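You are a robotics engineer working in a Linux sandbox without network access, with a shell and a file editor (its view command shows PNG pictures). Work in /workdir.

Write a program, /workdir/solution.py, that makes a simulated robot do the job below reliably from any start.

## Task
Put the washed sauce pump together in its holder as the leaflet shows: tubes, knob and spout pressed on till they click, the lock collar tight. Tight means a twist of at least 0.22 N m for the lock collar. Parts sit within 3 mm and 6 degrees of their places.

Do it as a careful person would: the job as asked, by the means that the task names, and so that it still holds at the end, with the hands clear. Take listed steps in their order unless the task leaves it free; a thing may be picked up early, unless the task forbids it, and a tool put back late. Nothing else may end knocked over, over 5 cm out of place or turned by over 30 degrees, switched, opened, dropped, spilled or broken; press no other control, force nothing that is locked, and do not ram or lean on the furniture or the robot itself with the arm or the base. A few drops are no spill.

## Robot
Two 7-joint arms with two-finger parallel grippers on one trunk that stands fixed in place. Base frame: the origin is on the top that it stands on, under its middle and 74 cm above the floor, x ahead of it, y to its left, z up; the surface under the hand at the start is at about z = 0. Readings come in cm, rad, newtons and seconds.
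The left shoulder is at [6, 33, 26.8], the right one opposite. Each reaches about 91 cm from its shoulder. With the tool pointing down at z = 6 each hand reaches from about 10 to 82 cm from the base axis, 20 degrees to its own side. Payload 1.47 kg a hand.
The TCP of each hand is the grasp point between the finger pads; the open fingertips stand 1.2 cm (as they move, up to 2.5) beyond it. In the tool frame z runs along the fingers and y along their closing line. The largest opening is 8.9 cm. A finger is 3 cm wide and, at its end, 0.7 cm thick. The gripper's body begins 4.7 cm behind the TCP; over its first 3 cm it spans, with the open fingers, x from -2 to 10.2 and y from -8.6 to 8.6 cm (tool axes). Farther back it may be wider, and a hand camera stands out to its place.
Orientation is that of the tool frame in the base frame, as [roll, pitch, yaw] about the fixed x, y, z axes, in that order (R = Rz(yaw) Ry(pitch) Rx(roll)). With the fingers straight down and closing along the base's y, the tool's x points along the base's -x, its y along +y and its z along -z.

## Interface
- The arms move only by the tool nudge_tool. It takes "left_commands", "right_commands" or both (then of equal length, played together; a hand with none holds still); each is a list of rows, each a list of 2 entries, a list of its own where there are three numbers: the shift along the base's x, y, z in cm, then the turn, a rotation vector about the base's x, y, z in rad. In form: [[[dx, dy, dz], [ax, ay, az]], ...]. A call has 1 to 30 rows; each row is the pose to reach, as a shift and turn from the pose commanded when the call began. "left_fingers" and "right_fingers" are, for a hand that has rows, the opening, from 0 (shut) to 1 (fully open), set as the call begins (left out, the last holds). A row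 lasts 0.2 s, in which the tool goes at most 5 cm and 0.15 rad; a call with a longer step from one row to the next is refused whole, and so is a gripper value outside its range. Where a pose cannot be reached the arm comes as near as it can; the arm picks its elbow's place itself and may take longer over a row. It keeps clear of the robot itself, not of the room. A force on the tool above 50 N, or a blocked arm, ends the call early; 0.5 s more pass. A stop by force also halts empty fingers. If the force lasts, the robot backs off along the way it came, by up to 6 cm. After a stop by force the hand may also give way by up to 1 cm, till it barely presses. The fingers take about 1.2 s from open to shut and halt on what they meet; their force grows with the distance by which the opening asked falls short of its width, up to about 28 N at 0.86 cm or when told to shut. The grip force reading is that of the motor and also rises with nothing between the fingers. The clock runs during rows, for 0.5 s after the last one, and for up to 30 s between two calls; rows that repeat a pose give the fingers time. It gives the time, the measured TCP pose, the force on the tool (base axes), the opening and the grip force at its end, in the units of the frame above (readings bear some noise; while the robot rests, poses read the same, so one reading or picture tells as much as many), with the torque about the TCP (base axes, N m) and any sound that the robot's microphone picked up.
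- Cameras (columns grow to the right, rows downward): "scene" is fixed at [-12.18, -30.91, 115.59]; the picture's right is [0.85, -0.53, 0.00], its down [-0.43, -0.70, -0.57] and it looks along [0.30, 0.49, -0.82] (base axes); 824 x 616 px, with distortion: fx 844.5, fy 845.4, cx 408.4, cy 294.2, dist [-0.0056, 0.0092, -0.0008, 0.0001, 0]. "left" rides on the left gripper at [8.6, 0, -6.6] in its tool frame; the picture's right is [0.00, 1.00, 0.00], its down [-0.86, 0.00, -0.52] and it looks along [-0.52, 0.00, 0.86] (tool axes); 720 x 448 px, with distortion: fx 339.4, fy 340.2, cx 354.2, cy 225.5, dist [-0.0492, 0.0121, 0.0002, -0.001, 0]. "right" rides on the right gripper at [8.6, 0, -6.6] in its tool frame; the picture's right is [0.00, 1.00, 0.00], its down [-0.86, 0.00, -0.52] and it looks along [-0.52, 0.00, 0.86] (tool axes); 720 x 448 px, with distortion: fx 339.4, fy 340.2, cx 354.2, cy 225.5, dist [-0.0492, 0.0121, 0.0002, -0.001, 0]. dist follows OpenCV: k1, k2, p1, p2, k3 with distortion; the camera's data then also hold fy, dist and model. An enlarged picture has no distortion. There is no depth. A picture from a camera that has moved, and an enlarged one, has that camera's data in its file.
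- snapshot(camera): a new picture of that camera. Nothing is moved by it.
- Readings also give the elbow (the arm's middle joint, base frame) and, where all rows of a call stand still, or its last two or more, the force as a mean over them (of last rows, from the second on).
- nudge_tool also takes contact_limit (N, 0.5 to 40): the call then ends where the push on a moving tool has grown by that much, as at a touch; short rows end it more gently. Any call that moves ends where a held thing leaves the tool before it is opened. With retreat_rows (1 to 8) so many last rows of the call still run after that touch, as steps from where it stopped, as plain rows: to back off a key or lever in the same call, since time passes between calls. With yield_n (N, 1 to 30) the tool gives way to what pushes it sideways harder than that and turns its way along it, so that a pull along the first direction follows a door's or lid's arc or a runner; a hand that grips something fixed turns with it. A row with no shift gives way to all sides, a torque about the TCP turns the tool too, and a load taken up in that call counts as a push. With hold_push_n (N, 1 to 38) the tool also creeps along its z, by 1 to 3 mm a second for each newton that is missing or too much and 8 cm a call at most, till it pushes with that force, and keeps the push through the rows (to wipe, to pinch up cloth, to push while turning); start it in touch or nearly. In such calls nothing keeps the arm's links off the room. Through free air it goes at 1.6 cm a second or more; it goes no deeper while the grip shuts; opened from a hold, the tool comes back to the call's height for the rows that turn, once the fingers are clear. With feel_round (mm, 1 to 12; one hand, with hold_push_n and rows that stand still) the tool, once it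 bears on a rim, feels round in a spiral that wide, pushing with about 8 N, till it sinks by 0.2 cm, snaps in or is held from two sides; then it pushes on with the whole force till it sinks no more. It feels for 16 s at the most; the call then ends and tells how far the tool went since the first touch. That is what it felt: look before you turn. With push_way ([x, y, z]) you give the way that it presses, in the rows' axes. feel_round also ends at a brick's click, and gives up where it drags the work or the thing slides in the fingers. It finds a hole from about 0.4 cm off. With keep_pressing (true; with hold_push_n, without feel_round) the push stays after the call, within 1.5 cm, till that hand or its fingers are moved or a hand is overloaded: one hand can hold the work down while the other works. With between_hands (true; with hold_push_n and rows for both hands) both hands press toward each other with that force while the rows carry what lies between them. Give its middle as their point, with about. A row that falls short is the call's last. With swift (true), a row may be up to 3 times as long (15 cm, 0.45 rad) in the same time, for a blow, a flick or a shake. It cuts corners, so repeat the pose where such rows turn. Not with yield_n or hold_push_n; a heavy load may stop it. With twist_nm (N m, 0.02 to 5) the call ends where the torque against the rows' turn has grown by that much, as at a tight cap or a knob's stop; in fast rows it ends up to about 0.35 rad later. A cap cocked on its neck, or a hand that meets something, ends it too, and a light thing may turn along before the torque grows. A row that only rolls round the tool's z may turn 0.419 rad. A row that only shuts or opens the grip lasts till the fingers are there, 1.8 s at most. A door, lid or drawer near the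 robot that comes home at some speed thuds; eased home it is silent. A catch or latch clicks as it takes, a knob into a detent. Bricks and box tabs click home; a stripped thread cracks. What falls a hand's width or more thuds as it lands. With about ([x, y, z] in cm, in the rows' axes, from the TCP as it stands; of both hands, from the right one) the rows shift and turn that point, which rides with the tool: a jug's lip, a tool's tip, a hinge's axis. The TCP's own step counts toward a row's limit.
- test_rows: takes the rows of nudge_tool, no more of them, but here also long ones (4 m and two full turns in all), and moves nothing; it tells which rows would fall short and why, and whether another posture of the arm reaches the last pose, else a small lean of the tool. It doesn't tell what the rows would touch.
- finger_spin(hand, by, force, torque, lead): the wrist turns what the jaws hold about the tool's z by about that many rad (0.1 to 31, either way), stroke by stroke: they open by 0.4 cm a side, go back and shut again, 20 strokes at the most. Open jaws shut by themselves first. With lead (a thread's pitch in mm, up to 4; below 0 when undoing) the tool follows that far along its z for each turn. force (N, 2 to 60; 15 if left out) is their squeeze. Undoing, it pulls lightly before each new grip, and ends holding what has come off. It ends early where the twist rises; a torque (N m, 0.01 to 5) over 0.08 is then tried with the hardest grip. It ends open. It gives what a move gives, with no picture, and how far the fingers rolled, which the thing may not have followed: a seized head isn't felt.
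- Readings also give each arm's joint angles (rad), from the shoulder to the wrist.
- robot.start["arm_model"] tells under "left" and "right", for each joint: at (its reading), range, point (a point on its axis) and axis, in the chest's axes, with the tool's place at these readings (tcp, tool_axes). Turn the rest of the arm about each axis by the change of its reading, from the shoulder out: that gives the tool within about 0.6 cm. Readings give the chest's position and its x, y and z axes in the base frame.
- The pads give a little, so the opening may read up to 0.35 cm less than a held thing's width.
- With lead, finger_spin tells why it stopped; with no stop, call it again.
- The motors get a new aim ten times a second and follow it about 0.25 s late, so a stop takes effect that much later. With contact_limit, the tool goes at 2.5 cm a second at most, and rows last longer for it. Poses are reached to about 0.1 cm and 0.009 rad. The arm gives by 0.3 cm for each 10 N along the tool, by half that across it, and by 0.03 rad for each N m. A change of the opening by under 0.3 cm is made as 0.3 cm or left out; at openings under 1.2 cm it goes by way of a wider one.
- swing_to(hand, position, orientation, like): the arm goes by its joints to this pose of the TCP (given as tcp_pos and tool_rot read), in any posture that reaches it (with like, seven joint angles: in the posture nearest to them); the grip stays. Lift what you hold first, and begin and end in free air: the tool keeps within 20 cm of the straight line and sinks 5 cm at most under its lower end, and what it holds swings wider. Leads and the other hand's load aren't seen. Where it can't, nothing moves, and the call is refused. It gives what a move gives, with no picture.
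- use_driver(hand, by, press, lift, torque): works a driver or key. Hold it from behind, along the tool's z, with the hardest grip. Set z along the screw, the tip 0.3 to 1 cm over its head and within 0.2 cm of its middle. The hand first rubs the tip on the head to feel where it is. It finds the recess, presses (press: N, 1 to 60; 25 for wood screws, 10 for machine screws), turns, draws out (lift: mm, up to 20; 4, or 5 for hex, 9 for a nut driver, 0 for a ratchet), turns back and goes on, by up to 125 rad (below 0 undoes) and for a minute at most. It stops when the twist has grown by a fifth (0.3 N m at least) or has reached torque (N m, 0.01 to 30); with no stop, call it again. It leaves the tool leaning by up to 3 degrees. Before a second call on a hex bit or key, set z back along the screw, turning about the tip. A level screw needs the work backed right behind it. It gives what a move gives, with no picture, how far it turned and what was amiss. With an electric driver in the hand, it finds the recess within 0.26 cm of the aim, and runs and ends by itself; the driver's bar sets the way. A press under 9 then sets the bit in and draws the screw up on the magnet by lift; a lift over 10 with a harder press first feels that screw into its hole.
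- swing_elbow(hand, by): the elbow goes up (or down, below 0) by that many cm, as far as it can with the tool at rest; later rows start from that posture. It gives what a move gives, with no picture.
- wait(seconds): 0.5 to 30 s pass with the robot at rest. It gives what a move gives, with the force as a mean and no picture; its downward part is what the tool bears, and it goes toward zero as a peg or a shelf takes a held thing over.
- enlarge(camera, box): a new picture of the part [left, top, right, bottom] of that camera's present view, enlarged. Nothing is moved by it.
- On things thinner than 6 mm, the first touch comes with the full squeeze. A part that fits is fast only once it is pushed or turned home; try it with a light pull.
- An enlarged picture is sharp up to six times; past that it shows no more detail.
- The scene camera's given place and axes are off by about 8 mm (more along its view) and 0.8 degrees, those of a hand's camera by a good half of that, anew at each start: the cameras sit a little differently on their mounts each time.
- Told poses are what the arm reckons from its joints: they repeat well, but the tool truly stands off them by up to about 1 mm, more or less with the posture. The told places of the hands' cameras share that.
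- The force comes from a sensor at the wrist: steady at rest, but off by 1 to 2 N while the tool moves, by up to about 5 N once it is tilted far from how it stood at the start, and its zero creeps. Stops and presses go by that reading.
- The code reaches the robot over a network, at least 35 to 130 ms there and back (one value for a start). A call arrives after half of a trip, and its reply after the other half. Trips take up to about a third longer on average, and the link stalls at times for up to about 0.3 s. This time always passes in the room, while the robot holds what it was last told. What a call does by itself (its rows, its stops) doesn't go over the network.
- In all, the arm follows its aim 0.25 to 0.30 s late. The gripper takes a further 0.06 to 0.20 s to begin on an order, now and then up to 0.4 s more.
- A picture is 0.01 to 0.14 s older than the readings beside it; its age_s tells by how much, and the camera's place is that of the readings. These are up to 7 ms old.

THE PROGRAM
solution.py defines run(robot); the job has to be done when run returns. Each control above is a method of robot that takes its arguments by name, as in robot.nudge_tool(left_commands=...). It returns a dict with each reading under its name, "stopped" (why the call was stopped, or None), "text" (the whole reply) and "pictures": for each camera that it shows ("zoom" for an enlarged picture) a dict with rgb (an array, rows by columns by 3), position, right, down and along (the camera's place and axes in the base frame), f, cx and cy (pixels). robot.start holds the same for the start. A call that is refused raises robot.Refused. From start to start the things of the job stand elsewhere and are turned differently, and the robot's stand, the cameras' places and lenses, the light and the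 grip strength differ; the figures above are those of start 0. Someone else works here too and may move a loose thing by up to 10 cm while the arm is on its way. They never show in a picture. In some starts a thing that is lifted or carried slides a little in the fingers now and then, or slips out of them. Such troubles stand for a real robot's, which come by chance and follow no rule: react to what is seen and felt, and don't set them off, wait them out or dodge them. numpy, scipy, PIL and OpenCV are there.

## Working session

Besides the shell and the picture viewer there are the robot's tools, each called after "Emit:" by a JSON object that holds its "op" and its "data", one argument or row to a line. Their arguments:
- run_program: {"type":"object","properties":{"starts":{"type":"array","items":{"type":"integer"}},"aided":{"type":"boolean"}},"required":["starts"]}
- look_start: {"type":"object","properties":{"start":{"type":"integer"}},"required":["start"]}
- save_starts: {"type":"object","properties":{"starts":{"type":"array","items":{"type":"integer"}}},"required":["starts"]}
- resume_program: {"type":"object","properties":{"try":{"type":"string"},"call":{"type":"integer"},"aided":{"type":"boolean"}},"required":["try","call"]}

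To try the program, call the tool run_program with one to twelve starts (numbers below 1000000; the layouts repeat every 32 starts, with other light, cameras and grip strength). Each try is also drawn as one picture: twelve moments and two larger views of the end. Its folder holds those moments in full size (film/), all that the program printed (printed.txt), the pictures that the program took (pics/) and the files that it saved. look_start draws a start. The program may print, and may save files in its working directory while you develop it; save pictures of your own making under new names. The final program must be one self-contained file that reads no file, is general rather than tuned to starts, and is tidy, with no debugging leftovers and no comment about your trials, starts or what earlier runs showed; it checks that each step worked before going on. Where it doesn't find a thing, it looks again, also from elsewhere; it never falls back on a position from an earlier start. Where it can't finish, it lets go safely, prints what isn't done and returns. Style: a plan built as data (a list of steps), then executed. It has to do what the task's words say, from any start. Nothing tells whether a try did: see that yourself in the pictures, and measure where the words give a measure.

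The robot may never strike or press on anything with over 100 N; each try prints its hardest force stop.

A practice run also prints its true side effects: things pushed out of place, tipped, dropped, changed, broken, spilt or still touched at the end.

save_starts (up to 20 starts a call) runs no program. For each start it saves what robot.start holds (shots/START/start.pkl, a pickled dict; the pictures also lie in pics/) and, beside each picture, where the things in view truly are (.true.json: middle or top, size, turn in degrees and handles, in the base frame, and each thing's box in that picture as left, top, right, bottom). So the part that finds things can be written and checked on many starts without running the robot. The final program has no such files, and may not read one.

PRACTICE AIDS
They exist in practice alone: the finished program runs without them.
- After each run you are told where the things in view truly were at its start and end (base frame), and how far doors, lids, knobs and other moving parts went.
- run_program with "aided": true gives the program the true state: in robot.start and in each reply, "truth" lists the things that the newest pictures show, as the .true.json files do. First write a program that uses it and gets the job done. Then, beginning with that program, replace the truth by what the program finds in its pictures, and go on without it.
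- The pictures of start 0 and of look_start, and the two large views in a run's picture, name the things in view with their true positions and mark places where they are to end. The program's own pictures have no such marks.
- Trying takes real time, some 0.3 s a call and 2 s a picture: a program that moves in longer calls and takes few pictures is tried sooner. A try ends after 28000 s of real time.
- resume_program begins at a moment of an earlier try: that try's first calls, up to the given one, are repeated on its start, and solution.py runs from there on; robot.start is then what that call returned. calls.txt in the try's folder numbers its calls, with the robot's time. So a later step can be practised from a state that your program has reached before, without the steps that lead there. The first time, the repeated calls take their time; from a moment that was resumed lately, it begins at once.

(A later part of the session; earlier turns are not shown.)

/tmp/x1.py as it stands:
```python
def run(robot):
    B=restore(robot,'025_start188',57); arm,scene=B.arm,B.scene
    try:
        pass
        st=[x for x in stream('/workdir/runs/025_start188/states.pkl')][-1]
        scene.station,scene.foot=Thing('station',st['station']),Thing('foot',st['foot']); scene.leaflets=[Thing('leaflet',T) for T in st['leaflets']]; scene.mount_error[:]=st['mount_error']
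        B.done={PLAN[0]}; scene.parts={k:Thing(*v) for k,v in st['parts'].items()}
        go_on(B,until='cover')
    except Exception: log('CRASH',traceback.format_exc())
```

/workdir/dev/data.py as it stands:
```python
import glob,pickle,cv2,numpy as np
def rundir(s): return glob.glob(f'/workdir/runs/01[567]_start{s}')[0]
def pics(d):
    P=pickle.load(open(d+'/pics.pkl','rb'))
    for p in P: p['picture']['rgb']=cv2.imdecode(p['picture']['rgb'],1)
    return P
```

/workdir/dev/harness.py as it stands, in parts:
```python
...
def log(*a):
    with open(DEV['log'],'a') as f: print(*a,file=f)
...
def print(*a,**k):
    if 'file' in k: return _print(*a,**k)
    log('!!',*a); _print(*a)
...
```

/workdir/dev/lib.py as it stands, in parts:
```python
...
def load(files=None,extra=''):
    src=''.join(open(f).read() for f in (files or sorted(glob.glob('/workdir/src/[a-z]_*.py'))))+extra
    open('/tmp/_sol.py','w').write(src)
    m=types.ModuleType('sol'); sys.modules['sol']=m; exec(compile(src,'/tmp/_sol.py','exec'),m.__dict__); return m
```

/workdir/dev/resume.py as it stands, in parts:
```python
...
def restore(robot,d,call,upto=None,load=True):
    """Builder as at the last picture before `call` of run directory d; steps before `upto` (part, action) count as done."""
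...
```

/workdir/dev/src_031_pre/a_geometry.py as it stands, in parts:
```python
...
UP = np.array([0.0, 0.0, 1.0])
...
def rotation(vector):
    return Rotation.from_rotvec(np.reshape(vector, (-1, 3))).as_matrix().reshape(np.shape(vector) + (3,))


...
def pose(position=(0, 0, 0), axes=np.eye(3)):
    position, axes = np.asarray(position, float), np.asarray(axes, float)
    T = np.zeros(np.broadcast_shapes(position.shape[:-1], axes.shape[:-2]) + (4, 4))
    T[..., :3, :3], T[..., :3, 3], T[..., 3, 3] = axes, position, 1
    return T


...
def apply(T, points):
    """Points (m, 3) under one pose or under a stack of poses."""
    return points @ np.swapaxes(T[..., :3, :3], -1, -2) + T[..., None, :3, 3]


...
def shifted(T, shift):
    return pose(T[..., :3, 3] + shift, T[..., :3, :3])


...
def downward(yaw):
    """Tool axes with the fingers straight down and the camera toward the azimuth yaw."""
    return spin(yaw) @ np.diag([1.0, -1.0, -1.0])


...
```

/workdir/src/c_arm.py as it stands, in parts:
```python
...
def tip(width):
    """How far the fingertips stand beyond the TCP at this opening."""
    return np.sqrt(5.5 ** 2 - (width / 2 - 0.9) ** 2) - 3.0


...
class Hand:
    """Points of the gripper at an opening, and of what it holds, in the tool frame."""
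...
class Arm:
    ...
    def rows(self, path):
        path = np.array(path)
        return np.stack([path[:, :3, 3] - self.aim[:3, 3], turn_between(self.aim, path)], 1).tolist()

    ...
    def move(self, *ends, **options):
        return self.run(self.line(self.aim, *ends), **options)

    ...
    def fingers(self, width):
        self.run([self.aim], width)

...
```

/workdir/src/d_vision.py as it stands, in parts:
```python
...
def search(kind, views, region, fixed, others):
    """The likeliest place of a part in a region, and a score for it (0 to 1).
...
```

```bash
cd /workdir && d=runs/031_start200; awk '/== lay_ready ring 1/{f=1} f{print; n++} n>150{exit}' $d/log.txt | grep -v "^  fit\|enlarge\|snapshot" | cut -c1-200
```

```text
== lay_ready ring 1 call 189 cpu 45
190 t281 nul 2  p 17.64 9.44 14.51 r -3.141 0.267 -0.757 F -0.4 0.2 -0.3 M -0.04 -0.03 -0.01 w 6.29  
191 t282 nul 1 fingers=0.52 p 17.65 9.43 14.5 r -3.14 0.269 -0.757 F -0.3 0.3 -0.2 M -0.06 -0.02 0.0 w 4.56  
193 t285 nul 11  p 21.07 29.64 9.24 r 3.134 0.53 -1.052 F -0.9 0.4 -0.4 M -0.07 -0.07 -0.04 w 4.56  
  APPROACH ring False w 2.6 open 4.6 tilt 30
  shown ring 0.66 sight 0.68 views 1
196 t289 nul 2 limit=4 p 20.01 31.27 5.76 r 3.137 0.527 -1.051 F -0.7 0.3 -0.6 M -0.02 -0.04 -0.04 w 4.56  
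197 t291 nul 7 limit=4 p 20.09 31.24 3.3 r 3.136 0.529 -1.053 F -0.7 0.5 -0.5 M -0.07 -0.03 -0.03 w 4.56  
198 t292 nul 1 fingers=0.18 p 20.09 31.24 3.3 r 3.136 0.527 -1.053 F -0.8 0.5 -0.7 M -0.05 -0.03 -0.04 w 2.52  
199 t293 nul 2  p 20.04 31.27 5.83 r 3.136 0.527 -1.053 F -0.6 0.2 -1.1 M -0.01 -0.01 -0.04 w 2.52  
201 t296 nul 30  p 27.04 27.84 9.67 r -2.924 0.23 -0.458 F -0.7 0.2 -1.1 M -0.02 -0.06 -0.03 w 1.56 row 7: the held thing left the tool 
!! lay ready (ring 1): the ring left the fingers
== lay_ready ring 1 call 201 cpu 47
202 t296 nul 1  p 26.99 27.87 12.63 r -2.925 0.225 -0.461 F -0.5 0.2 -0.4 M -0.03 -0.03 -0.04 w 1.56  
203 t298 nul 5  p 26.98 27.87 29.47 r -2.927 0.223 -0.461 F -0.7 0.1 -0.9 M 0.02 -0.06 -0.04 w 1.56  
204 t300 nul 1 fingers=1.0 p 27.0 27.85 29.5 r -2.92 0.229 -0.459 F -0.5 0.2 -0.8 M -0.02 -0.03 -0.01 w 8.88  
206 t307 nul 30  p 46.1 58.12 30.98 r -3.14 -0.009 3.025 F -0.5 0.3 0.2 M -0.06 -0.07 -0.01 w 8.88  
207 t308 nul 2  p 46.12 59.7 30.95 r 3.14 0.0 -3.141 F -0.2 0.1 -0.1 M -0.03 -0.01 0.0 w 8.88  
211 t312 nul 9  p 26.53 53.42 30.99 r 3.138 0.0 3.14 F -0.1 0.1 -0.1 M -0.02 0.0 0.0 w 8.88  
215 t315 nul 3  p 26.57 53.44 29.99 r 3.14 0.0 3.14 F 0.0 0.0 0.0 M -0.02 0.01 0.0 w 8.88  
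216 t321 swl 0  p 34.96 30.92 30.02 r 3.138 0.004 -2.773 F -0.2 0.0 0.1 M -0.02 -0.01 0.0 w 8.88  
218 t323 nul 3  p 34.91 30.91 30.96 r 3.138 0.004 -2.772 F -0.1 0.3 -0.1 M -0.06 0.0 0.0 w 8.88  
222 t327 nul 9  p 25.11 11.2 31.0 r 3.142 -0.002 -3.142 F -0.1 0.2 -0.1 M -0.04 -0.02 0.0 w 8.88  
226 t331 nul 9  p 46.07 3.59 31.03 r 3.142 0.0 3.14 F -0.1 0.1 -0.4 M -0.04 0.0 0.01 w 8.88  
230 t337 nul 15  p 33.04 21.65 30.97 r -3.14 0.002 -1.571 F -0.1 0.2 -0.2 M -0.04 0.01 0.02 w 8.88  
234 t339 nul 3  p 33.09 21.65 30.03 r -3.14 0.002 -1.572 F -0.1 0.1 -0.2 M -0.04 0.0 0.0 w 8.88  
235 t342 swl 0  p 42.47 12.27 30.0 r 3.14 0.005 -0.002 F -0.1 0.0 0.0 M -0.02 0.0 0.0 w 8.88  
237 t344 nul 3  p 43.44 11.61 30.98 r 3.14 0.005 -0.003 F -0.1 0.0 -0.3 M -0.02 -0.01 0.0 w 8.88  
241 t348 nul 9  p 24.06 10.36 31.05 r 3.141 -0.004 0.0 F 0.0 -0.1 0.1 M -0.01 0.01 -0.01 w 8.88  
245 t353 nul 12  p 43.48 31.66 31.03 r 3.141 -0.002 0.0 F 0.0 0.0 -0.1 M -0.03 -0.01 -0.01 w 8.88  
249 t355 nul 3  p 43.48 31.63 30.01 r 3.141 -0.002 0.0 F -0.3 0.1 -0.1 M -0.04 -0.03 0.0 w 8.88  
250 t358 swl 0  p 25.66 54.36 30.04 r 3.14 0.002 -0.007 F -0.1 -0.1 -0.3 M 0.01 0.0 0.0 w 8.88  
252 t360 nul 3  p 25.64 54.35 31.0 r 3.141 0.0 0.004 F -0.1 0.0 -0.2 M -0.02 0.0 -0.02 w 8.88  
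256 t364 nul 8  p 43.47 51.71 31.01 r 3.141 0.0 0.004 F -0.2 0.1 0.1 M -0.05 -0.02 0.01 w 8.88  
260 t369 nul 15  p 33.1 49.74 30.97 r 3.138 -0.002 1.569 F -0.1 0.3 0.0 M -0.06 0.0 -0.01 w 8.88  
  shown tube 0.60 sight 5.29 views 12
  shown tube 0.60 sight 5.30 views 12
  shown knob 0.72 sight 2.94 views 12
  shown spout 0.61 sight 3.23 views 12
  shown spout 0.61 sight 3.23 views 12
  shown plunger 0.55 sight 6.96 views 12
  shown ring 0.47 sight 6.57 views 12
  shown ring 0.69 sight 6.65 views 12
  shown spring 0.63 sight 3.38 views 12
  shown spring 0.63 sight 3.38 views 12
  shown cover 0.68 sight 5.48 views 12
  shown barrel 0.60 sight 2.40 views 12
  shown barrel 0.61 sight 2.41 views 12
  shown collar 0.50 sight 3.18 views 12
  shown collar 0.62 sight 3.23 views 12
  SEARCH ring 0.66 [12.31 27.67  0.6 ] lean 0.0 err [0.11 0.17 0.  ] tilt 0
  APPROACH ring False None
263 t380 nul 1 fingers=0.0 p 33.12 49.74 30.96 r 3.138 -0.002 1.567 F -0.2 0.3 0.0 M -0.07 -0.02 -0.01 w 0.0  
265 t381 nul 3  p 33.09 49.67 30.0 r 3.138 -0.002 1.567 F -0.2 0.2 0.0 M -0.06 -0.01 0.0 w 0.0  
266 t384 swl 0  p 34.06 25.85 30.04 r -3.136 0.004 -1.052 F -0.3 0.2 0.0 M -0.05 -0.04 -0.02 w 0.0  
267 test left left hand would fall short: row 10, 11, 12, 13, 14, 15, 16, 17, 18 (row 10: the arm would meet the robot's body; short by 1.3 cm and 0.035 rad; another posture of the arm reaches the las
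269 t386 nul 3  p 34.08 25.88 30.05 r -3.136 0.003 -1.049 F -0.3 0.4 0.0 M -0.09 -0.04 -0.02 w 0.0  
270 t388 swl 0  p 33.42 23.68 30.0 r -3.138 -0.002 -0.051 F -0.2 0.1 -0.1 M -0.05 -0.03 -0.01 w 0.0  
271 test left left hand would fall short: row 10, 11, 12, 13, 14, 15, 16, 17, 18 (row 10: the arm would meet the robot's body; short by 1.7 cm and 0.052 rad; another posture of the arm reaches the las
272 test left left hand would fall short: row 13, 14, 15, 16, 17, 18, 19, 20, 21 (row 13: the arm would meet the robot's body; short by 0.8 cm and 0.035 rad; another posture of the arm reaches the las
274 t389 nul 3  p 33.41 23.69 30.0 r -3.138 -0.002 -0.052 F 0.0 0.2 0.0 M -0.05 0.0 -0.01 w 0.0  
275 t392 swl 0  p 17.98 6.61 29.98 r 3.141 0.002 -0.623 F -0.2 0.2 -0.1 M -0.04 -0.02 -0.01 w 0.0  
276 test left left hand would fall short: row 10, 11, 12, 13, 14, 15, 16, 17, 18 (row 10: the arm would meet the robot's body; short by 0.7 cm and 0.017 rad; another posture of the arm reaches the las
277 test left left hand would fall short: row 11, 12, 13, 14, 15, 16, 17, 18, 19 (row 11: the arm would meet the robot's body; short by 1.6 cm and 0.07 rad; another posture of the arm reaches the last
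279 t394 nul 3  p 17.98 6.6 29.99 r 3.141 0.002 -0.623 F -0.2 0.1 -0.2 M -0.04 -0.03 -0.02 w 0.0  
280 t395 swl 0  p 21.69 8.55 29.96 r 3.14 0.0 -1.164 F -0.3 0.0 0.1 M -0.02 -0.05 0.0 w 0.0  
281 test left left hand would fall short: row 10, 11, 12, 13, 14, 15, 16, 17, 18 (row 10: the arm would meet the robot's body; short by 1.7 cm and 0.052 rad; another posture of the arm reaches the las
282 test left left hand would fall short: row 14, 15, 16, 17, 18, 19, 20, 21, 22 (row 14: the arm would meet the robot's body; short by 1.8 cm and 0.105 rad; another posture of the arm reaches the las
284 t397 nul 3  p 21.68 8.55 29.96 r 3.14 0.0 -1.164 F -0.4 -0.1 0.0 M -0.01 -0.07 -0.01 w 0.0  
285 t399 swl 0  p 32.19 20.52 29.96 r -3.138 0.0 -0.101 F 0.0 -0.4 0.1 M 0.04 0.01 -0.02 w 0.0  
286 test left left hand would fall short: row 10, 11, 12, 13, 14, 15, 16, 17, 18 (row 10: the arm would meet the robot's body; short by 1.9 cm and 0.07 rad; another posture of the arm reaches the last
287 test left left hand would fall short: row 12, 13, 14, 15, 16 (row 12: the arm would meet the robot's body; short by 0.5 cm and 0.07 rad; another posture of the arm reaches the last pose)
289 t401 nul 3  p 32.2 20.5 29.96 r -3.138 0.0 -0.101 F 0.0 0.0 -0.1 M -0.03 0.01 -0.02 w 0.0  
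290 t405 swl 0  p 34.21 26.48 29.98 r -3.138 -0.002 -2.609 F -0.1 0.1 -0.1 M -0.03 -0.01 -0.01 w 0.0  
291 test left left hand would fall short: row 10, 11, 12, 13, 14, 15, 16, 17, 18 (row 10: the arm would meet the robot's body; short by 0.5 cm and 0.017 rad; another posture of the arm reaches the las
293 t407 nul 3  p 34.21 26.48 29.99 r -3.14 -0.002 -2.608 F 0.0 0.0 0.0 M -0.03 -0.01 -0.02 w 0.0  
294 t412 swl 0  p 22.38 9.0 29.98 r 3.142 -0.005 0.849 F -0.3 0.1 -0.2 M -0.03 -0.04 -0.01 w 0.0  
295 test left left hand would fall short: row 17, 18 (row 17: the arm would meet the robot's body; short by 1.7 cm and 0.0 rad; no clear posture reaches the last pose from here; it does with the tool 
297 t414 nul 3  p 22.39 9.0 29.98 r 3.142 -0.005 0.847 F -0.3 0.0 -0.1 M -0.03 -0.04 -0.01 w 0.0  
298 t419 swl 0  p 32.92 22.27 29.97 r 3.14 -0.003 -2.273 F -0.4 0.2 0.0 M -0.06 -0.05 -0.02 w 0.0  
299 test left left hand would fall short: row 12, 13, 14, 15, 16, 17, 18 (row 12: the arm would meet the robot's body; short by 1.8 cm and 0.0 rad; another posture of the arm reaches the last pose)
!! lay ready (ring 1): no grasp was found for the ring
== lay_ready ring 1 call 299 cpu 57
  APPROACH ring False None
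300 test left left hand would fall short: row 18, 19, 20, 21, 22, 23, 24, 25, 26 (row 18: the arm would meet the robot's body; short by 1.4 cm and 0.087 rad; another posture of the arm reaches the las
302 t424 nul 3  p 32.91 22.26 29.97 r 3.14 -0.002 -2.273 F -0.3 0.3 0.0 M -0.07 -0.04 -0.02 w 0.0  
303 t427 swl 0  p 20.34 7.82 29.99 r 3.14 -0.002 2.691 F -0.3 0.1 -0.1 M -0.03 -0.04 -0.01 w 0.0  
304 test left left hand would fall short: row 10, 11, 12, 13, 14, 15, 16, 17, 18 (row 10: the arm would meet the robot's body; short by 1.3 cm and 0.052 rad; another posture of the arm reaches the las
305 test left left hand would fall short: row 13, 14, 15, 16 (row 13: the arm would meet the robot's body; short by 0.6 cm and 0.0 rad; no clear posture reaches the last pose from here)
307 t429 nul 3  p 20.34 7.82 29.99 r 3.14 -0.002 2.691 F -0.4 0.0 -0.2 M -0.02 -0.05 -0.01 w 0.0  
308 t433 swl 0  p 15.37 5.56 30.01 r -3.138 0.0 -0.932 F 0.0 0.3 -0.1 M -0.05 0.01 -0.02 w 0.0  
309 test left left hand would fall short: row 12, 13, 14, 15, 16, 17, 18 (row 12: the arm would meet the robot's body; short by 0.6 cm and 0.0 rad; no clear posture reaches the last pose from here)
311 t434 nul 3  p 15.38 5.57 29.99 r -3.138 0.002 -0.934 F -0.1 0.4 0.1 M -0.08 0.0 -0.02 w 0.0  
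312 t438 swl 0  p 33.51 23.67 29.99 r -3.138 0.0 -2.572 F -0.2 0.1 0.0 M -0.03 -0.02 -0.01 w 0.0  
313 test left left hand would fall short: row 10, 11, 12, 13, 14, 15, 16, 17, 18 (row 10: the arm would meet the robot's body; short by 0.7 cm and 0.017 rad; another posture of the arm reaches the las
315 t440 nul 3  p 33.5 23.65 29.99 r -3.138 0.0 -2.572 F -0.1 0.0 0.1 M -0.03 -0.01 -0.02 w 0.0  
316 t442 swl 0  p 20.03 7.61 29.97 r -3.14 0.003 -1.529 F -0.1 0.0 -0.1 M -0.02 -0.01 -0.02 w 0.0  
317 test left left hand would fall short: row 10, 11, 12, 13, 14, 15, 16, 17, 18 (row 10: the arm would meet the robot's body; short by 1.6 cm and 0.052 rad; another posture of the arm reaches the las
318 test left left hand would fall short: row 19, 20, 21, 22, 23, 24, 25 (row 19: the arm would meet the robot's body; short by 1.5 cm and 0.0 rad; no clear posture reaches the last pose from here; it
320 t444 nul 3  p 20.04 7.61 29.96 r -3.14 0.003 -1.529 F 0.0 0.1 -0.1 M -0.03 0.0 -0.02 w 0.0  
321 t447 swl 0  p 32.21 20.51 29.95 r -3.14 0.0 -2.711 F -0.2 -0.1 -0.1 M -0.02 -0.03 -0.01 w 0.0  
322 test left left hand would fall short: row 12, 13, 14, 15, 16, 17, 18 (row 12: the arm would meet the robot's body; short by 1.5 cm and 0.0 rad; no clear posture reaches the last pose from here; it
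323 test left left hand would fall short: row 17, 18 (row 17: the arm would meet the robot's body; short by 1.6 cm and 0.0 rad; no clear posture reaches the last pose from here; it does with the tool 
325 t449 nul 3  p 32.2 20.49 29.95 r -3.14 0.0 -2.709 F -0.2 -0.1 0.0 M -0.02 -0.04 -0.02 w 0.0  
326 t450 swl 0  p 33.48 23.64 29.98 r -3.138 -0.002 -2.838 F -0.3 0.2 0.1 M -0.03 -0.05 -0.01 w 0.0  
327 test left left hand would fall short: row 17, 18 (row 17: the arm would meet the robot's body; short by 1.6 cm and 0.0 rad; no clear posture reaches the last pose from here; it does with the tool 
329 t452 nul 3  p 33.47 23.62 29.99 r -3.14 0.0 -2.836 F -0.3 0.0 -0.1 M -0.01 -0.05 -0.02 w 0.0  
330 t453 swl 0  p 32.15 20.42 29.96 r -3.14 0.0 -3.025 F -0.4 0.1 -0.1 M -0.05 -0.05 -0.02 w 0.0  
332 t454 nul 3  p 32.16 20.43 29.96 r -3.14 0.0 -3.023 F -0.3 0.2 0.0 M -0.06 -0.03 -0.02 w 0.0  
333 t460 swl 0  p 34.64 28.44 30.0 r -3.141 0.004 1.723 F -0.3 0.0 0.1 M -0.02 -0.05 -0.02 w 0.0  
334 test left left hand would fall short: row 12, 13, 14, 15, 16, 17, 18 (row 12: the arm would meet the robot's body; short by 1.5 cm and 0.0 rad; another posture of the arm reaches the last pose)
!! lay ready (ring 1): no grasp was found for the ring
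== lay_ready ring 1 call 334 cpu 62
  APPROACH ring False None
335 test left left hand would fall short: row 17, 18, 19, 20, 21, 22, 23, 24, 25, 26 (row 17: the arm would meet the robot's body; short by 0.3 cm and 0.035 rad; another posture of the arm reaches the
337 t465 nul 3  p 34.64 28.44 30.0 r 3.141 0.004 1.721 F -0.3 0.1 0.0 M -0.03 -0.04 -0.01 w 0.0  
338 t468 swl 0  p 32.96 22.24 29.97 r 3.14 -0.005 -0.216 F -0.2 0.2 -0.1 M -0.05 -0.03 -0.01 w 0.0  
339 test left left hand would fall short: row 10, 11, 12, 13, 14, 15, 16, 17, 18 (row 10: the arm would meet the robot's body; short by 1.6 cm and 0.052 rad; another posture of the arm reaches the las
340 test left left hand would fall short: row 13, 14, 15, 16, 17, 18, 19, 20, 21 (row 13: the arm would meet the robot's body; short by 1.3 cm and 0.052 rad; no clear posture reaches the last pose fro
342 t470 nul 3  p 32.96 22.24 29.98 r 3.14 -0.005 -0.215 F -0.1 0.2 -0.1 M -0.04 -0.01 -0.01 w 0.0  
343 t472 swl 0  p 16.29 5.93 29.98 r -3.14 0.0 -0.712 F -0.3 0.1 0.1 M -0.03 -0.02 -0.02 w 0.0  
344 test left left hand would fall short: row 10, 11, 12, 13, 14, 15, 16, 17, 18 (row 10: the arm would meet the robot's body; short by 1.2 cm and 0.035 rad; no clear posture reaches the last pose fro
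346 t473 nul 3  p 16.32 5.95 29.99 r -3.142 0.0 -0.71 F -0.4 0.2 0.0 M -0.04 -0.04 -0.02 w 0.0  
347 t478 swl 0  p 33.91 25.21 30.04 r 3.138 -0.002 -2.972 F -0.1 0.0 -0.1 M -0.03 -0.01 0.0 w 0.0  
348 test left left hand would fall short: row 10, 11, 12, 13, 14, 15, 16, 17, 18 (row 10: the arm would meet the robot's body; short by 0.8 cm and 0.035 rad; another posture of the arm reaches the las
350 t479 nul 3  p 33.91 25.18 30.03 r 3.138 -0.002 -2.972 F -0.3 0.0 -0.1 M -0.02 -0.04 -0.01 w 0.0  
351 t485 swl 0  p 33.93 24.92 30.01 r 3.14 0.0 1.674 F -0.3 0.1 0.0 M -0.03 -0.02 -0.02 w 0.0  
352 test left left hand would fall short: row 12, 13, 14, 15, 16, 17, 18 (row 12: the arm would meet the robot's body; short by 1.7 cm and 0.0 rad; another posture of the arm reaches the last pose)
353 test left left hand would fall short: row 15, 16, 17, 18, 19, 20, 21, 22, 23 (row 15: the arm would meet the robot's body; short by 0.9 cm and 0.052 rad; no clear posture reaches the last pose fro
355 t487 nul 3  p 33.92 24.95 30.01 r 3.14 0.002 1.674 F -0.2 0.1 -0.1 M -0.03 -0.02 -0.02 w 0.0  
356 t489 swl 0  p 17.1 6.22 30.0 r 3.142 -0.002 1.082 F -0.2 0.2 -0.2 M -0.05 -0.04 -0.01 w 0.0  
357 test left left hand would fall short: row 10, 11, 12, 13, 14, 15, 16, 17, 18 (row 10: the arm would meet the robot's body; short by 0.9 cm and 0.035 rad; no clear posture reaches the last pose fro
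!! lay ready (ring 1): no grasp was found for the ring
== lay_ready ring 1 call 357 cpu 66
  APPROACH ring False None
```

```bash
cd /workdir && cat dev/resume.py dev/x.sh dev/x1.py dev/rec.py dev/plantest.py dev/drops.py
```

```text
# ======== resume harness
import sys; sys.path.insert(0,'/workdir/dev')
from rec import stream,unpack
def restore(robot,d,call,upto=None,load=True):
    """Builder as at the last picture before `call` of run directory d; steps before `upto` (part, action) count as done."""
    d='/workdir/runs/'+d; first=unpack(next(stream(d+'/replies.pkl')))
    st=[x for x in stream(d+'/states.pkl') if x['n']<=call][-1]
    now=robot.start; robot.start=first
    B=Builder(Spy(robot)); sc=B.scene
    B.rig.call('wait',seconds=0.5); B.arm.aim=B.arm.tool; B.rig.right.aim=B.rig.right.tool
    sc.station,sc.foot=Thing('station',st['station']),Thing('foot',st['foot']); sc.leaflets=[Thing('leaflet',T) for T in st['leaflets']]
    sc.parts={k:Thing(*p) for k,p in st['parts'].items()}; sc.built=set(st['built']); sc.mount_error[:]=st['mount_error']
    if load and st['load']:
        B.arm.load=Thing(*st['load']); B.arm.load_width=B.arm.width
        B.handler.holding=next(n for n in WANTED if n not in sc.parts and kind_of(n)==st['load'][0])
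    if upto: B.done=set(itertools.takewhile(lambda s:(s.part,s.action)!=upto,PLAN))
    return B
def go_on(B,until=None):
    troubles=Counter()
    while (left := [step for step in PLAN if not B.has_done(step)]) and troubles[left[0]] < TRIES and left[0].part!=until:
        troubles[left[0]] += not B.carry_out(left[0])
    if not until: B.withdraw()
    print('left',[s.part for s in left])
def where(B,tag='',names=('barrel','cover','collar','tube','plunger','foot','knob','spout'),camera='left'):
    r=B.rig.call('snapshot',camera=camera)
    log('  TRUTH',tag,' | '.join(f"{NAMES[x['name']]} {x['centre']} y{x['yaw']:.0f} t{x['tilt']}" for x in r['truth'] if NAMES.get(x['name']) in names and np.linalg.norm((x['centre']-B.scene.foot.T[:3,3])[:2])<7))
# build solution.py for an experiment: bash dev/x.sh file.py
cd /workdir; cat src/[a-z]_*.py dev/harness.py dev/resume.py $1 > solution.py; python -m py_compile solution.py
def run(robot):
    B=restore(robot,'020_start169',728,load=False); a=B.arm; sc=B.scene
    axis=np.array([30.09,33.42,0]); grip=lambda y:pose(axis+14.3*UP,sc.foot.T[:3,:3]@downward(WORK_YAW+y))
    where(B,'begin')
    a.move(grip(STROKE)); a.fingers(3.7)
    a.run([turned(a.aim,-x*UP,axis) for x in steps(0,1.6,0.06)[1:]]); where(B,'1.6')
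    a.fingers(5.5); a.move(grip(0.25)); a.fingers(3.7); where(B,'regrip')
    for k in range(20):
        a.run([turned(a.aim,-x*UP,axis) for x in (0.015,0.03)])
        m=a.read('wrist_torque')[2]
        if m>0.1: where(B,f'step {k} {m}')
        if m>0.38: break
    for k in range(4):
        B.rig.call('wait',seconds=1.0); log('hold',a.read('wrist_torque'),a.read('force'))
    where(B,'held')
    a.fingers(5.5); where(B,'open'); a.rise(8); where(B,'up')
import pickle,cv2,glob,numpy as np
def stream(p):
    with open(p,'rb') as f:
        while True:
            try: yield pickle.load(f)
            except (EOFError,pickle.UnpicklingError): return
def unpack(r):
    if isinstance(r,dict) and r.get('pictures'): r=dict(r); r['pictures']={n:{**p,'rgb':cv2.imdecode(p['rgb'],1)} for n,p in r['pictures'].items()}
    return r
def rdir(s): return sorted(glob.glob(f'/workdir/runs/*_start{s}'))[-1] if str(s).isdigit() else s
class Replay:
    class Refused(Exception): pass
    def __init__(s,d): s.it=stream(d+'/replies.pkl'); s.start=unpack(next(s.it))
    def __getattr__(s,name):
        def f(**k):
            n,r=next(s.it); assert n==name,(n,name)
            if isinstance(r,str): raise s.Refused(r)
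            return unpack(r)
        return f
class Run:
    """Recorded run: at(n) gives (Builder with state at picture call n, view, truth)."""
    def __init__(s,start,S):
        s.d=rdir(start); s.R=list(stream(s.d+'/replies.pkl')); s.states={x['n']:x for x in stream(s.d+'/states.pkl')}; s.S=S
    def at(s,n):
        S=s.S; st=s.states[n]
        class Rb: start=unpack(s.R[0])
        B=S.Builder(Rb); sc=B.scene
        for k in (*range(1,12),n-1):
            if isinstance(s.R[k][1],dict): B.rig.readings.update({a:b for a,b in s.R[k][1].items() if a!='pictures'})
        sc.station,sc.foot=S.Thing('station',st['station']),S.Thing('foot',st['foot']); sc.leaflets=[S.Thing('leaflet',T) for T in st['leaflets']]
        sc.parts={k:S.Thing(*p) for k,p in st['parts'].items()}; sc.built=set(st['built']); sc.mount_error[:]=st['mount_error']
        B.arm.load=st['load'] and S.Thing(*st['load']); B.arm.aim=st['aim']
        r=unpack(s.R[n][1]); return B,sc.view(list(r['pictures'].values())[0]),r.get('truth')
exec(open('/workdir/dev/vis.py').read())
def scene_for(s):
    d=rundir(s); R=FakeRobot(d); B=Builder(R); sc=B.scene
    f=pickle.load(open(f'/workdir/dev/found/{s}.pkl','rb'))
    if 'readings' not in f:
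        f['readings']={k:v for k,v in pics(d)[-1]['readings'].items() if k!='pictures'}; pickle.dump(f,open(f'/workdir/dev/found/{s}.pkl','wb'))
    B.rig.readings.update(f['readings']); B.arm.aim=B.arm.tool; B.rig.readings['right_joint angles']=PARKED
    sc.station,sc.foot=Thing('station',f['station']),Thing('foot',f['station']); sc.leaflets=[Thing('leaflet',f['leaflet'])]
    sc.parts={n:Thing(*p) for n,p in f['parts'].items()}
    return B
def simulate(B,label,verbose=True):
    sc,H=B.scene,B.handler; out=[]; t0=time.time(); st={}
    def take(name,fitting):
        part=sc.parts[name]
        for c,g in itertools.islice(H.grasps(part,False,sc.things(without=part)),40):
            rel=Relief(sc.things()); tool=part.T@g.T
            if B.arm.approaches(np.array([H.lookout(tool,g.opening,rel),shifted(tool,2.5*UP)]),rel)[0].max()==np.inf: continue
            pl=next(H.good_places(part,g),None)
            if pl is not None:
                out.append(f"{name} {np.degrees(lean(part.T)):.0f}>{np.degrees(lean(pl)):.0f} c{c:.1f} g{(g.opening-g.width)/2:.1f} t{np.degrees(np.pi-lean(part.T@g.T)):.0f}/{np.degrees(np.pi-lean(pl@g.T)):.0f}"+(f' w{g.width}' if g.width!=FITTING[part.kind][0] else ''))
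                part.T=pl; return True
        out.append(f'({name} none)'); return False
    H.take=take; H.set_down=lambda:None; H.locate=lambda n:None
    for step in PLAN[1:]:
        try:
            if step.action=='clear_foot': B.clear_foot(step); continue
            H.make_handy(step.part)
            if step.onto: sc.parts[step.part].T=sc.seat(step.part); sc.built.add(step.part)
            elif step.part==PLAN[[p.action for p in PLAN].index('press_on')-1].part: out.append('#')
        except (Trouble,KeyError) as e: out.append(f'**{e}**'); break
    bad='**' in ''.join(out)
    print(label,f'{time.time()-t0:.0f}s',' | '.join(out) if verbose or bad else len(out)-1,flush=True); return bad
if __name__=='__main__':
    for s in sys.argv[1:]: simulate(scene_for(int(s)),s)
"""drops.py A B [kind]: a part falls somewhere near the holder; can the planner make it handy?"""
__m=__name__; __name__="x"; exec(open("/workdir/dev/topdown.py").read()); __name__=__m
import os
COM={'spout':(1.0,0,1.8),'plunger':(0,0,3.8),'knob':(0,0,1.9),'tube':(0,0,5.4),'collar':(0,0,0.95)}
def settle(kind,xy,relief,rng):
    sh=SHAPES[kind]; com=np.array(COM.get(kind,sh.middle),float); pts=scatter(sh.skin(0.3),160)-com
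    T=pose((*xy,0),Rotation.random(random_state=rng.integers(1<<30)).as_matrix()); h=-relief.gap(apply(T,pts),0.1); still=0
    for it in range(400):
        s=0.25 if still<3 else 0.08
        tw=rng.normal(size=(60,6))*s*np.r_[0.6,0.6,0,[1.5/sh.reach]*3]*rng.uniform(0.1,1,(60,1))
        C=pose(T[:3,3]+tw[:,:3],rotation(tw[:,3:])@T[:3,:3]); H=-relief.gap(apply(C,pts),0.1)
        cost=H+0.05*np.linalg.norm(tw[:,:2],axis=1); k=cost.argmin()
        if cost[k]<h-1e-3: T,h,still=C[k],H[k],0
        else:
            still+=1
            if still>8: break
    return shifted(T,h*UP)@pose(-com)
def dropped(seed,only=None):
    rng=np.random.default_rng(seed); B=scene_for(128+seed%32); sc=B.scene; names=list(SEATS)
    name=only or names[rng.integers(12)]; k=names.index(name) if rng.random()<0.6 else min(2,names.index(name))
    for n in names[:k]: sc.parts[n]=Thing(kind_of(n),sc.seat(n)); sc.built.add(n)
    if k>2:
        for n in names[k:]:
            if not is_upright(sc.parts[n]): del sc.parts[n]
    sc.parts.pop(name,None)
    relief=Relief(sc.things()+sc.bases())
    while True:
        xy=sc.station.T[:2,3]+rng.normal((0,4),(7,11))
        T=settle(kind_of(name),xy,relief,rng); p=Thing(kind_of(name),T)
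        if p.points(0.3)[:,2].min()<2.6 and p.middle[0]>3 and np.abs(local(sc.station.T,p.middle))[1]<35: break
    if name=='cover' and lean(T)>1.6: p.T=T@turned(pose(),[np.pi,0,0],p.shape.middle)
    sc.parts[name]=p; return B,name
def cached(seed,only=None):
    f=f'/workdir/dev/found/drop{seed}{only or ""}.pkl'
    if not os.path.exists(f):
        B,name=dropped(seed,only); pickle.dump((name,B.scene.built,{n:(p.kind,p.T) for n,p in B.scene.parts.items()}),open(f,'wb'))
    name,built,parts=pickle.load(open(f,'rb')); B=scene_for(128+seed%32); B.scene.built=built; B.scene.parts={n:Thing(*p) for n,p in parts.items()}; return B,name
def recover(B,name):
    sc,H=B.scene,B.handler; out=[]
    def take(name,fitting):
        part=sc.parts[name]
        for c,g in itertools.islice(H.grasps(part,False,sc.things(without=part)),40):
            pl=next(H.good_places(part,g),None)
            if pl is not None:
                out.append(f"{name} {np.degrees(lean(part.T)):.0f}>{np.degrees(lean(pl)):.0f} c{c:.1f} w{g.width}"); part.T=pl; return True
        out.append(f'({name} none)'); return False
    H.take=take; H.set_down=lambda:None; H.locate=lambda n:None
    if hasattr(H,'shove'):
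        def shove(n):
            r=next(H.shoves(sc.parts[n]),None); out.append(f'SHOVE {n} '+(f'c{r[0]:.1f}' if r else 'none'))
            if r: raise StopIteration
            return False
        H.shove=shove
    try: H.make_handy(name)
    except Trouble as e: out.append(f'**{e}**')
    except StopIteration: pass
    return out
if __name__=='__main__':
    bad=[]; t0=time.time()
    for s in (range(*map(int,sys.argv[1].split('-'))) if '-' in sys.argv[1] else map(int,sys.argv[1].split(','))):
        B,name=cached(s,*sys.argv[2:]); p=B.scene.parts[name]; T=p.T; at=local(B.scene.station.T,p.middle); keep={n:q.T for n,q in B.scene.parts.items()}
        out=recover(B,name)
        if ',' in sys.argv[1] or '**' in ''.join(out) or 'SHOVE' in ''.join(out):
            print(s,f'{time.time()-t0:.0f}s',name,at,f'{np.degrees(lean(T)):.0f}','built',len(B.scene.built),' | '.join(out)[:200],flush=True); bad.append(s)
    print(len(bad),'bad',bad,f'{time.time()-t0:.0f}s')
```

```bash
cd /workdir && python dev/drops.py 2>&1 | tail -40; python - <<'E'
import json,glob,numpy as np
for s in range(128,160):
    seen={}
    for f in glob.glob(f'/workdir/shots/{s}/pics/*.true.json'):
        j=json.load(open(f)); j=j if isinstance(j,list) else j.get('things',j)
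        for t in j: seen[(t['name'],tuple(np.round(t['centre'],0)))]=t
    for (n,_),t in seen.items():
        c=np.array(t['centre'][:2])
        for b in ((6,33),(6,-33),(0,0)):
            if np.linalg.norm(c-b)<17: print(s%32,n,c,b,round(np.linalg.norm(c-b),1))
E
```

```text
Traceback (most recent call last):
  File "/workdir/dev/drops.py", line 60, in <module>
    for s in (range(*map(int,sys.argv[1].split('-'))) if '-' in sys.argv[1] else map(int,sys.argv[1].split(','))):
                                                                ~~~~~~~~^^^
IndexError: list index out of range
```

```bash
cd /workdir && ls shots/128 shots/128/pics | head -20; head -c 600 shots/128/pics/*scene.true.json; cat > dev/x2.py <<'E'
import re
def first_short(B,a,path):
    t=B.rig.robot.r.test_rows(**{a.side+'_commands':a.rows(path)})['text']
    if 'every row' in t: return None,''
    m=re.search(r'\(row (\d+): ([^;]*)',t); return int(m.group(1))-1,m.group(2)
def run(robot):
    B=restore(robot,'031_start197',215,load=False); a=B.arm
    base=np.array([6,-33,0.])
    a.move(shifted(a.aim,[3,3,4]))
    for w in (4.6,2.6,0.0):
        a.fingers(w); h=Hand(w)
        for az in (40,75,10):
            out=np.array([np.cos(np.radians(az)),np.sin(np.radians(az)),0])
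            for tilt in (60,45,30,15,0):
              for cam in (0,):
                axes=downward(np.radians(az+180+cam))@rotation([0,np.radians(tilt),0])
                if axes[:,2]@out>1e-6: axes=downward(np.radians(az+180+cam))@rotation([0,-np.radians(tilt),0])
                T=pose((0,0,0),axes); z=0.15-apply(T,h.fingers)[:,2].min()
                ds=np.arange(20,5.4,-0.5)
                mid=pose(base+22*out+10*UP,axes)
                path=[pose(base+d*out+z*UP,axes) for d in ds]
                k,why=first_short(B,a,path)
                d=ds[-1] if k is None else ds[max(k-1,0)]
                T=pose(base+d*out+z*UP,axes); f=apply(T,h.fingers); b=apply(T,h.body)
                r=lambda p:np.linalg.norm((p-base)[:,:2],axis=1)
                tipp=apply(T,(tip(w)*UP)[None])
                log(f'w{w} az{az} tilt{tilt} cam{cam}: k {k} tcp {d:.1f} tip {r(tipp)[0]:.1f} fingers {r(f).min():.1f} body {r(b).min():.1f} at z {b[r(b).argmin(),2]:.1f} {why}')
E
bash dev/x.sh dev/x2.py
```

```text
ls: cannot access 'shots/128': No such file or directory
ls: cannot access 'shots/128/pics': No such file or directory
head: cannot open 'shots/128/pics/*scene.true.json' for reading: No such file or directory
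```

Emit:
{"op": "resume_program", "data": {
  "try": "031_start197",
  "call": 215,
  "aided": true
}}

```text
start 197: the program ran to its end; ended at 352 s after 50 calls; force stops 0; side effects: none; picture: runs/032_start197/film.png
truly, at the start (base frame, cm): valve ball middle [57.5, 28.6, 0.7], turned 130.0 degrees; return spring middle [36.7, 10.1, 1.2], turned -177.0 degrees; plunger middle [32.2, 19.2, 5.8], turned -123.0 degrees; pump cover middle [46.4, 6.3, 1.6], turned -104.0 degrees; portion ring middle [13.3, -27.3, 0.6], turned -15.0 degrees; portion ring middle [45.8, -11.6, 0.6], turned 9.0 degrees; pump barrel middle [16.1, 22.9, 2.1], turned -153.0 degrees; outlet tube middle [44.5, 17.5, 6.8], turned -90.0 degrees; lock collar middle [14.0, -9.9, 0.9], turned -128.0 degrees; red knob middle [25.6, -13.5, 1.5], turned -171.0 degrees; swivel spout middle [36.4, -18.7, 1.6], turned -124.0 degrees; valve foot middle [30.0, 1.5, 2.3], turned -90.0 degrees; sauce pump leaflet middle [61.4, 1.5, 13.3], turned -90.0 degrees; grey wash jet middle [35.0, -41.5, 1.8], turned -90.0 degrees; brass rinse nozzle middle [40.0, -41.5, 1.8], turned -90.0 degrees; grey wash jet middle [45.0, -41.5, 1.8], turned -90.0 degrees
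truly, at the end (base frame, cm): valve ball middle [30.0, 3.5, 3.3], turned -18.0 degrees; return spring middle [40.7, 9.7, 2.3], turned 22.0 degrees; plunger middle [32.2, 19.2, 5.8], turned -123.0 degrees; pump cover middle [36.8, 36.4, 0.4], turned 173.0 degrees; portion ring middle [13.3, -27.3, 0.6], turned -15.0 degrees; portion ring middle [45.8, -11.6, 0.6], turned 9.0 degrees; outlet tube middle [44.5, 17.5, 6.8], turned -90.0 degrees; red knob middle [25.6, -13.5, 1.5], turned -171.0 degrees; swivel spout middle [36.4, -18.7, 1.6], turned -124.0 degrees; valve foot middle [30.0, 1.5, 2.3], turned -90.0 degrees; wide wash arm middle [23.5, -70.5, 1.2], turned -90.0 degrees
```

```bash
cd /workdir && grep "^w" runs/032_start197/log.txt; ls shots; ls shots/* | head; cat dev/vis.py | head -40
```

```text
w4.6 az40 tilt60 cam0: k 21 tcp 10.0 tip 8.0 fingers 7.6 body 9.6 at z 14.9 the arm would meet the robot's body
w4.6 az40 tilt45 cam0: k 22 tcp 9.5 tip 7.9 fingers 7.1 body 6.0 at z 14.7 the arm would meet the robot's body
w4.6 az40 tilt30 cam0: k 17 tcp 12.0 tip 10.8 fingers 9.7 body 5.5 at z 13.4 the arm would meet the robot's body
w4.6 az40 tilt15 cam0: k 11 tcp 15.0 tip 14.4 fingers 13.1 body 6.1 at z 11.2 the arm would meet the robot's body
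w4.6 az40 tilt0 cam0: k 6 tcp 17.5 tip 17.5 fingers 16.1 body 6.7 at z 13.0 the arm would meet the robot's body
w4.6 az75 tilt60 cam0: k 23 tcp 9.0 tip 7.0 fingers 6.6 body 8.6 at z 14.9 the arm would meet the robot's body
w4.6 az75 tilt45 cam0: k 23 tcp 9.0 tip 7.4 fingers 6.6 body 5.5 at z 14.7 the arm would meet the robot's body
w4.6 az75 tilt30 cam0: k 18 tcp 11.5 tip 10.3 fingers 9.2 body 5.0 at z 13.4 the arm would meet the robot's body
w4.6 az75 tilt15 cam0: k 12 tcp 14.5 tip 13.9 fingers 12.6 body 5.6 at z 11.2 the arm would meet the robot's body
w4.6 az75 tilt0 cam0: k 7 tcp 17.0 tip 17.0 fingers 15.6 body 6.2 at z 13.0 the arm would meet the robot's body
w4.6 az10 tilt60 cam0: k 21 tcp 10.0 tip 8.0 fingers 7.6 body 9.6 at z 14.9 the arm would meet the robot's body
w4.6 az10 tilt45 cam0: k 21 tcp 10.0 tip 8.4 fingers 7.6 body 6.5 at z 14.7 the arm would meet the robot's body
w4.6 az10 tilt30 cam0: k 16 tcp 12.5 tip 11.3 fingers 10.2 body 6.0 at z 13.4 the arm would meet the robot's body
w4.6 az10 tilt15 cam0: k 10 tcp 15.5 tip 14.9 fingers 13.6 body 6.6 at z 11.2 the arm would meet the robot's body
w4.6 az10 tilt0 cam0: k 5 tcp 18.0 tip 18.0 fingers 16.6 body 7.2 at z 13.0 the arm would meet the robot's body
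w2.6 az40 tilt60 cam0: k 21 tcp 10.0 tip 7.8 fingers 7.2 body 9.6 at z 15.0 the arm would meet the robot's body
w2.6 az40 tilt45 cam0: k 21 tcp 10.0 tip 8.2 fingers 7.2 body 6.5 at z 14.8 the arm would meet the robot's body
w2.6 az40 tilt30 cam0: k 17 tcp 12.0 tip 10.8 fingers 9.5 body 5.5 at z 13.5 the arm would meet the robot's body
w2.6 az40 tilt15 cam0: k 11 tcp 15.0 tip 14.4 fingers 12.9 body 6.1 at z 11.4 the arm would meet the robot's body
w2.6 az40 tilt0 cam0: k 6 tcp 17.5 tip 17.5 fingers 16.0 body 6.7 at z 13.1 the arm would meet the robot's body
w2.6 az75 tilt60 cam0: k 22 tcp 9.5 tip 7.3 fingers 6.7 body 9.1 at z 15.0 the arm would meet the robot's body
w2.6 az75 tilt45 cam0: k 23 tcp 9.0 tip 7.2 fingers 6.2 body 5.5 at z 14.8 the arm would meet the robot's body
w2.6 az75 tilt30 cam0: k 18 tcp 11.5 tip 10.3 fingers 9.0 body 5.0 at z 13.5 the arm would meet the robot's body
w2.6 az75 tilt15 cam0: k 12 tcp 14.5 tip 13.9 fingers 12.4 body 5.6 at z 11.4 the arm would meet the robot's body
w2.6 az75 tilt0 cam0: k 7 tcp 17.0 tip 17.0 fingers 15.5 body 6.2 at z 13.1 the arm would meet the robot's body
w2.6 az10 tilt60 cam0: k 0 tcp 20.0 tip 17.8 fingers 17.1 body 19.6 at z 15.0 the arm is stretched
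w2.6 az10 tilt45 cam0: k 21 tcp 10.0 tip 8.2 fingers 7.2 body 6.5 at z 14.8 the arm would meet the robot's body
w2.6 az10 tilt30 cam0: k 16 tcp 12.5 tip 11.3 fingers 10.0 body 6.0 at z 13.5 the arm would meet the robot's body
w2.6 az10 tilt15 cam0: k 10 tcp 15.5 tip 14.9 fingers 13.4 body 6.6 at z 11.4 the arm would meet the robot's body
w2.6 az10 tilt0 cam0: k 5 tcp 18.0 tip 18.0 fingers 16.5 body 7.2 at z 13.1 the arm would meet the robot's body
w0.0 az40 tilt60 cam0: k 21 tcp 10.0 tip 7.9 fingers 7.1 body 9.6 at z 15.0 the arm would meet the robot's body
w0.0 az40 tilt45 cam0: k 21 tcp 10.0 tip 8.3 fingers 7.2 body 6.5 at z 14.7 the arm would meet the robot's body
w0.0 az40 tilt30 cam0: k 17 tcp 12.0 tip 10.8 fingers 9.4 body 5.5 at z 13.5 the arm would meet the robot's body
w0.0 az40 tilt15 cam0: k 11 tcp 15.0 tip 14.4 fingers 12.8 body 6.1 at z 11.3 the arm would meet the robot's body
w0.0 az40 tilt0 cam0: k 6 tcp 17.5 tip 17.5 fingers 15.9 body 6.7 at z 13.1 the arm would meet the robot's body
w0.0 az75 tilt60 cam0: k 23 tcp 9.0 tip 6.9 fingers 6.1 body 8.6 at z 15.0 the arm would meet the robot's body
w0.0 az75 tilt45 cam0: k 23 tcp 9.0 tip 7.3 fingers 6.2 body 5.5 at z 14.7 the arm would meet the robot's body
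w0.0 az75 tilt30 cam0: k 18 tcp 11.5 tip 10.3 fingers 8.9 body 5.0 at z 13.5 the arm would meet the robot's body
w0.0 az75 tilt15 cam0: k 12 tcp 14.5 tip 13.9 fingers 12.3 body 5.6 at z 11.3 the arm would meet the robot's body
w0.0 az75 tilt0 cam0: k 7 tcp 17.0 tip 17.0 fingers 15.4 body 6.2 at z 13.1 the arm would meet the robot's body
w0.0 az10 tilt60 cam0: k 20 tcp 10.5 tip 8.4 fingers 7.6 body 10.1 at z 15.0 the arm would meet the robot's body
w0.0 az10 tilt45 cam0: k 21 tcp 10.0 tip 8.3 fingers 7.2 body 6.5 at z 14.7 the arm would meet the robot's body
w0.0 az10 tilt30 cam0: k 16 tcp 12.5 tip 11.3 fingers 9.9 body 6.0 at z 13.5 the arm would meet the robot's body
w0.0 az10 tilt15 cam0: k 10 tcp 15.5 tip 14.9 fingers 13.3 body 6.6 at z 11.3 the arm would meet the robot's body
w0.0 az10 tilt0 cam0: k 5 tcp 18.0 tip 18.0 fingers 16.4 body 7.2 at z 13.1 the arm would meet the robot's body
0
1
10
11
12
13
14
15
16
17
18
19
2
20
21
22
23
24
25
26
27
28
29
3
30
31
4
5
6
7
8
9
shots/0:
pics
start.pkl

shots/1:
pics
start.pkl

shots/10:
pics
import sys,time,copy,json; sys.path.insert(0,'/workdir/dev')
from data import *; from montage import montage; import lib
S=lib.load(); globals().update({k:v for k,v in vars(S).items() if not k.startswith('__')})
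np.set_printoptions(precision=2,suppress=True,linewidth=170)
NAMES={'valve ball':'ball','return spring':'spring','plunger':'plunger','pump cover':'cover','portion ring':'ring','outlet tube':'tube','lock collar':'collar','red knob':'knob','swivel spout':'spout','pump barrel':'barrel','valve foot':'foot','sauce pump leaflet':'leaflet'}
def readpic(f):
    p=json.load(open(f[:-4]+'.json')); p=dict(p.get('camera',p)) if isinstance(p.get('camera'),dict) else p; p['rgb']=cv2.imread(f)[...,::-1].copy(); return p
class FakeRobot:
    def __init__(s,d):
        s.start=pickle.load(open(d+'/start.pkl','rb'))
        if 'pictures' not in s.start: s.start['pictures']={n:readpic(f'{d}/pics/000_{n}.png') for n in('scene','left','right')}
    def snapshot(s,camera): return dict(pictures={camera:s.start['pictures'][camera]})
def overlay(v,things,others=(),scale=1,box=None):
    im=cv2.resize(v.image[...,::-1].copy(),None,fx=scale,fy=scale,interpolation=cv2.INTER_CUBIC)
    for t in things:
        pl=apply(t.T,v.outline(t,[o for o in (*things,*others) if o is not t])[0]); u,w,_=v.pixels(local(v.camera,pl))
        for a,b in zip(u,w): cv2.circle(im,(int(((a+.5)*scale-.5)*16),int(((b+.5)*scale-.5)*16)),14,(255,0,255),-1,cv2.LINE_AA,4)
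    return im if box is None else im[box[1]*scale:box[3]*scale,box[0]*scale:box[2]*scale]
def truths(P):
    out=[]
    for p in P:
        for t in p['truth'] or []:
            if t['name'] in NAMES and not any(o['name']==t['name'] and np.linalg.norm(np.subtract(o['centre'],t['centre']))<0.5 for o in out): out.append(t)
    return out
```

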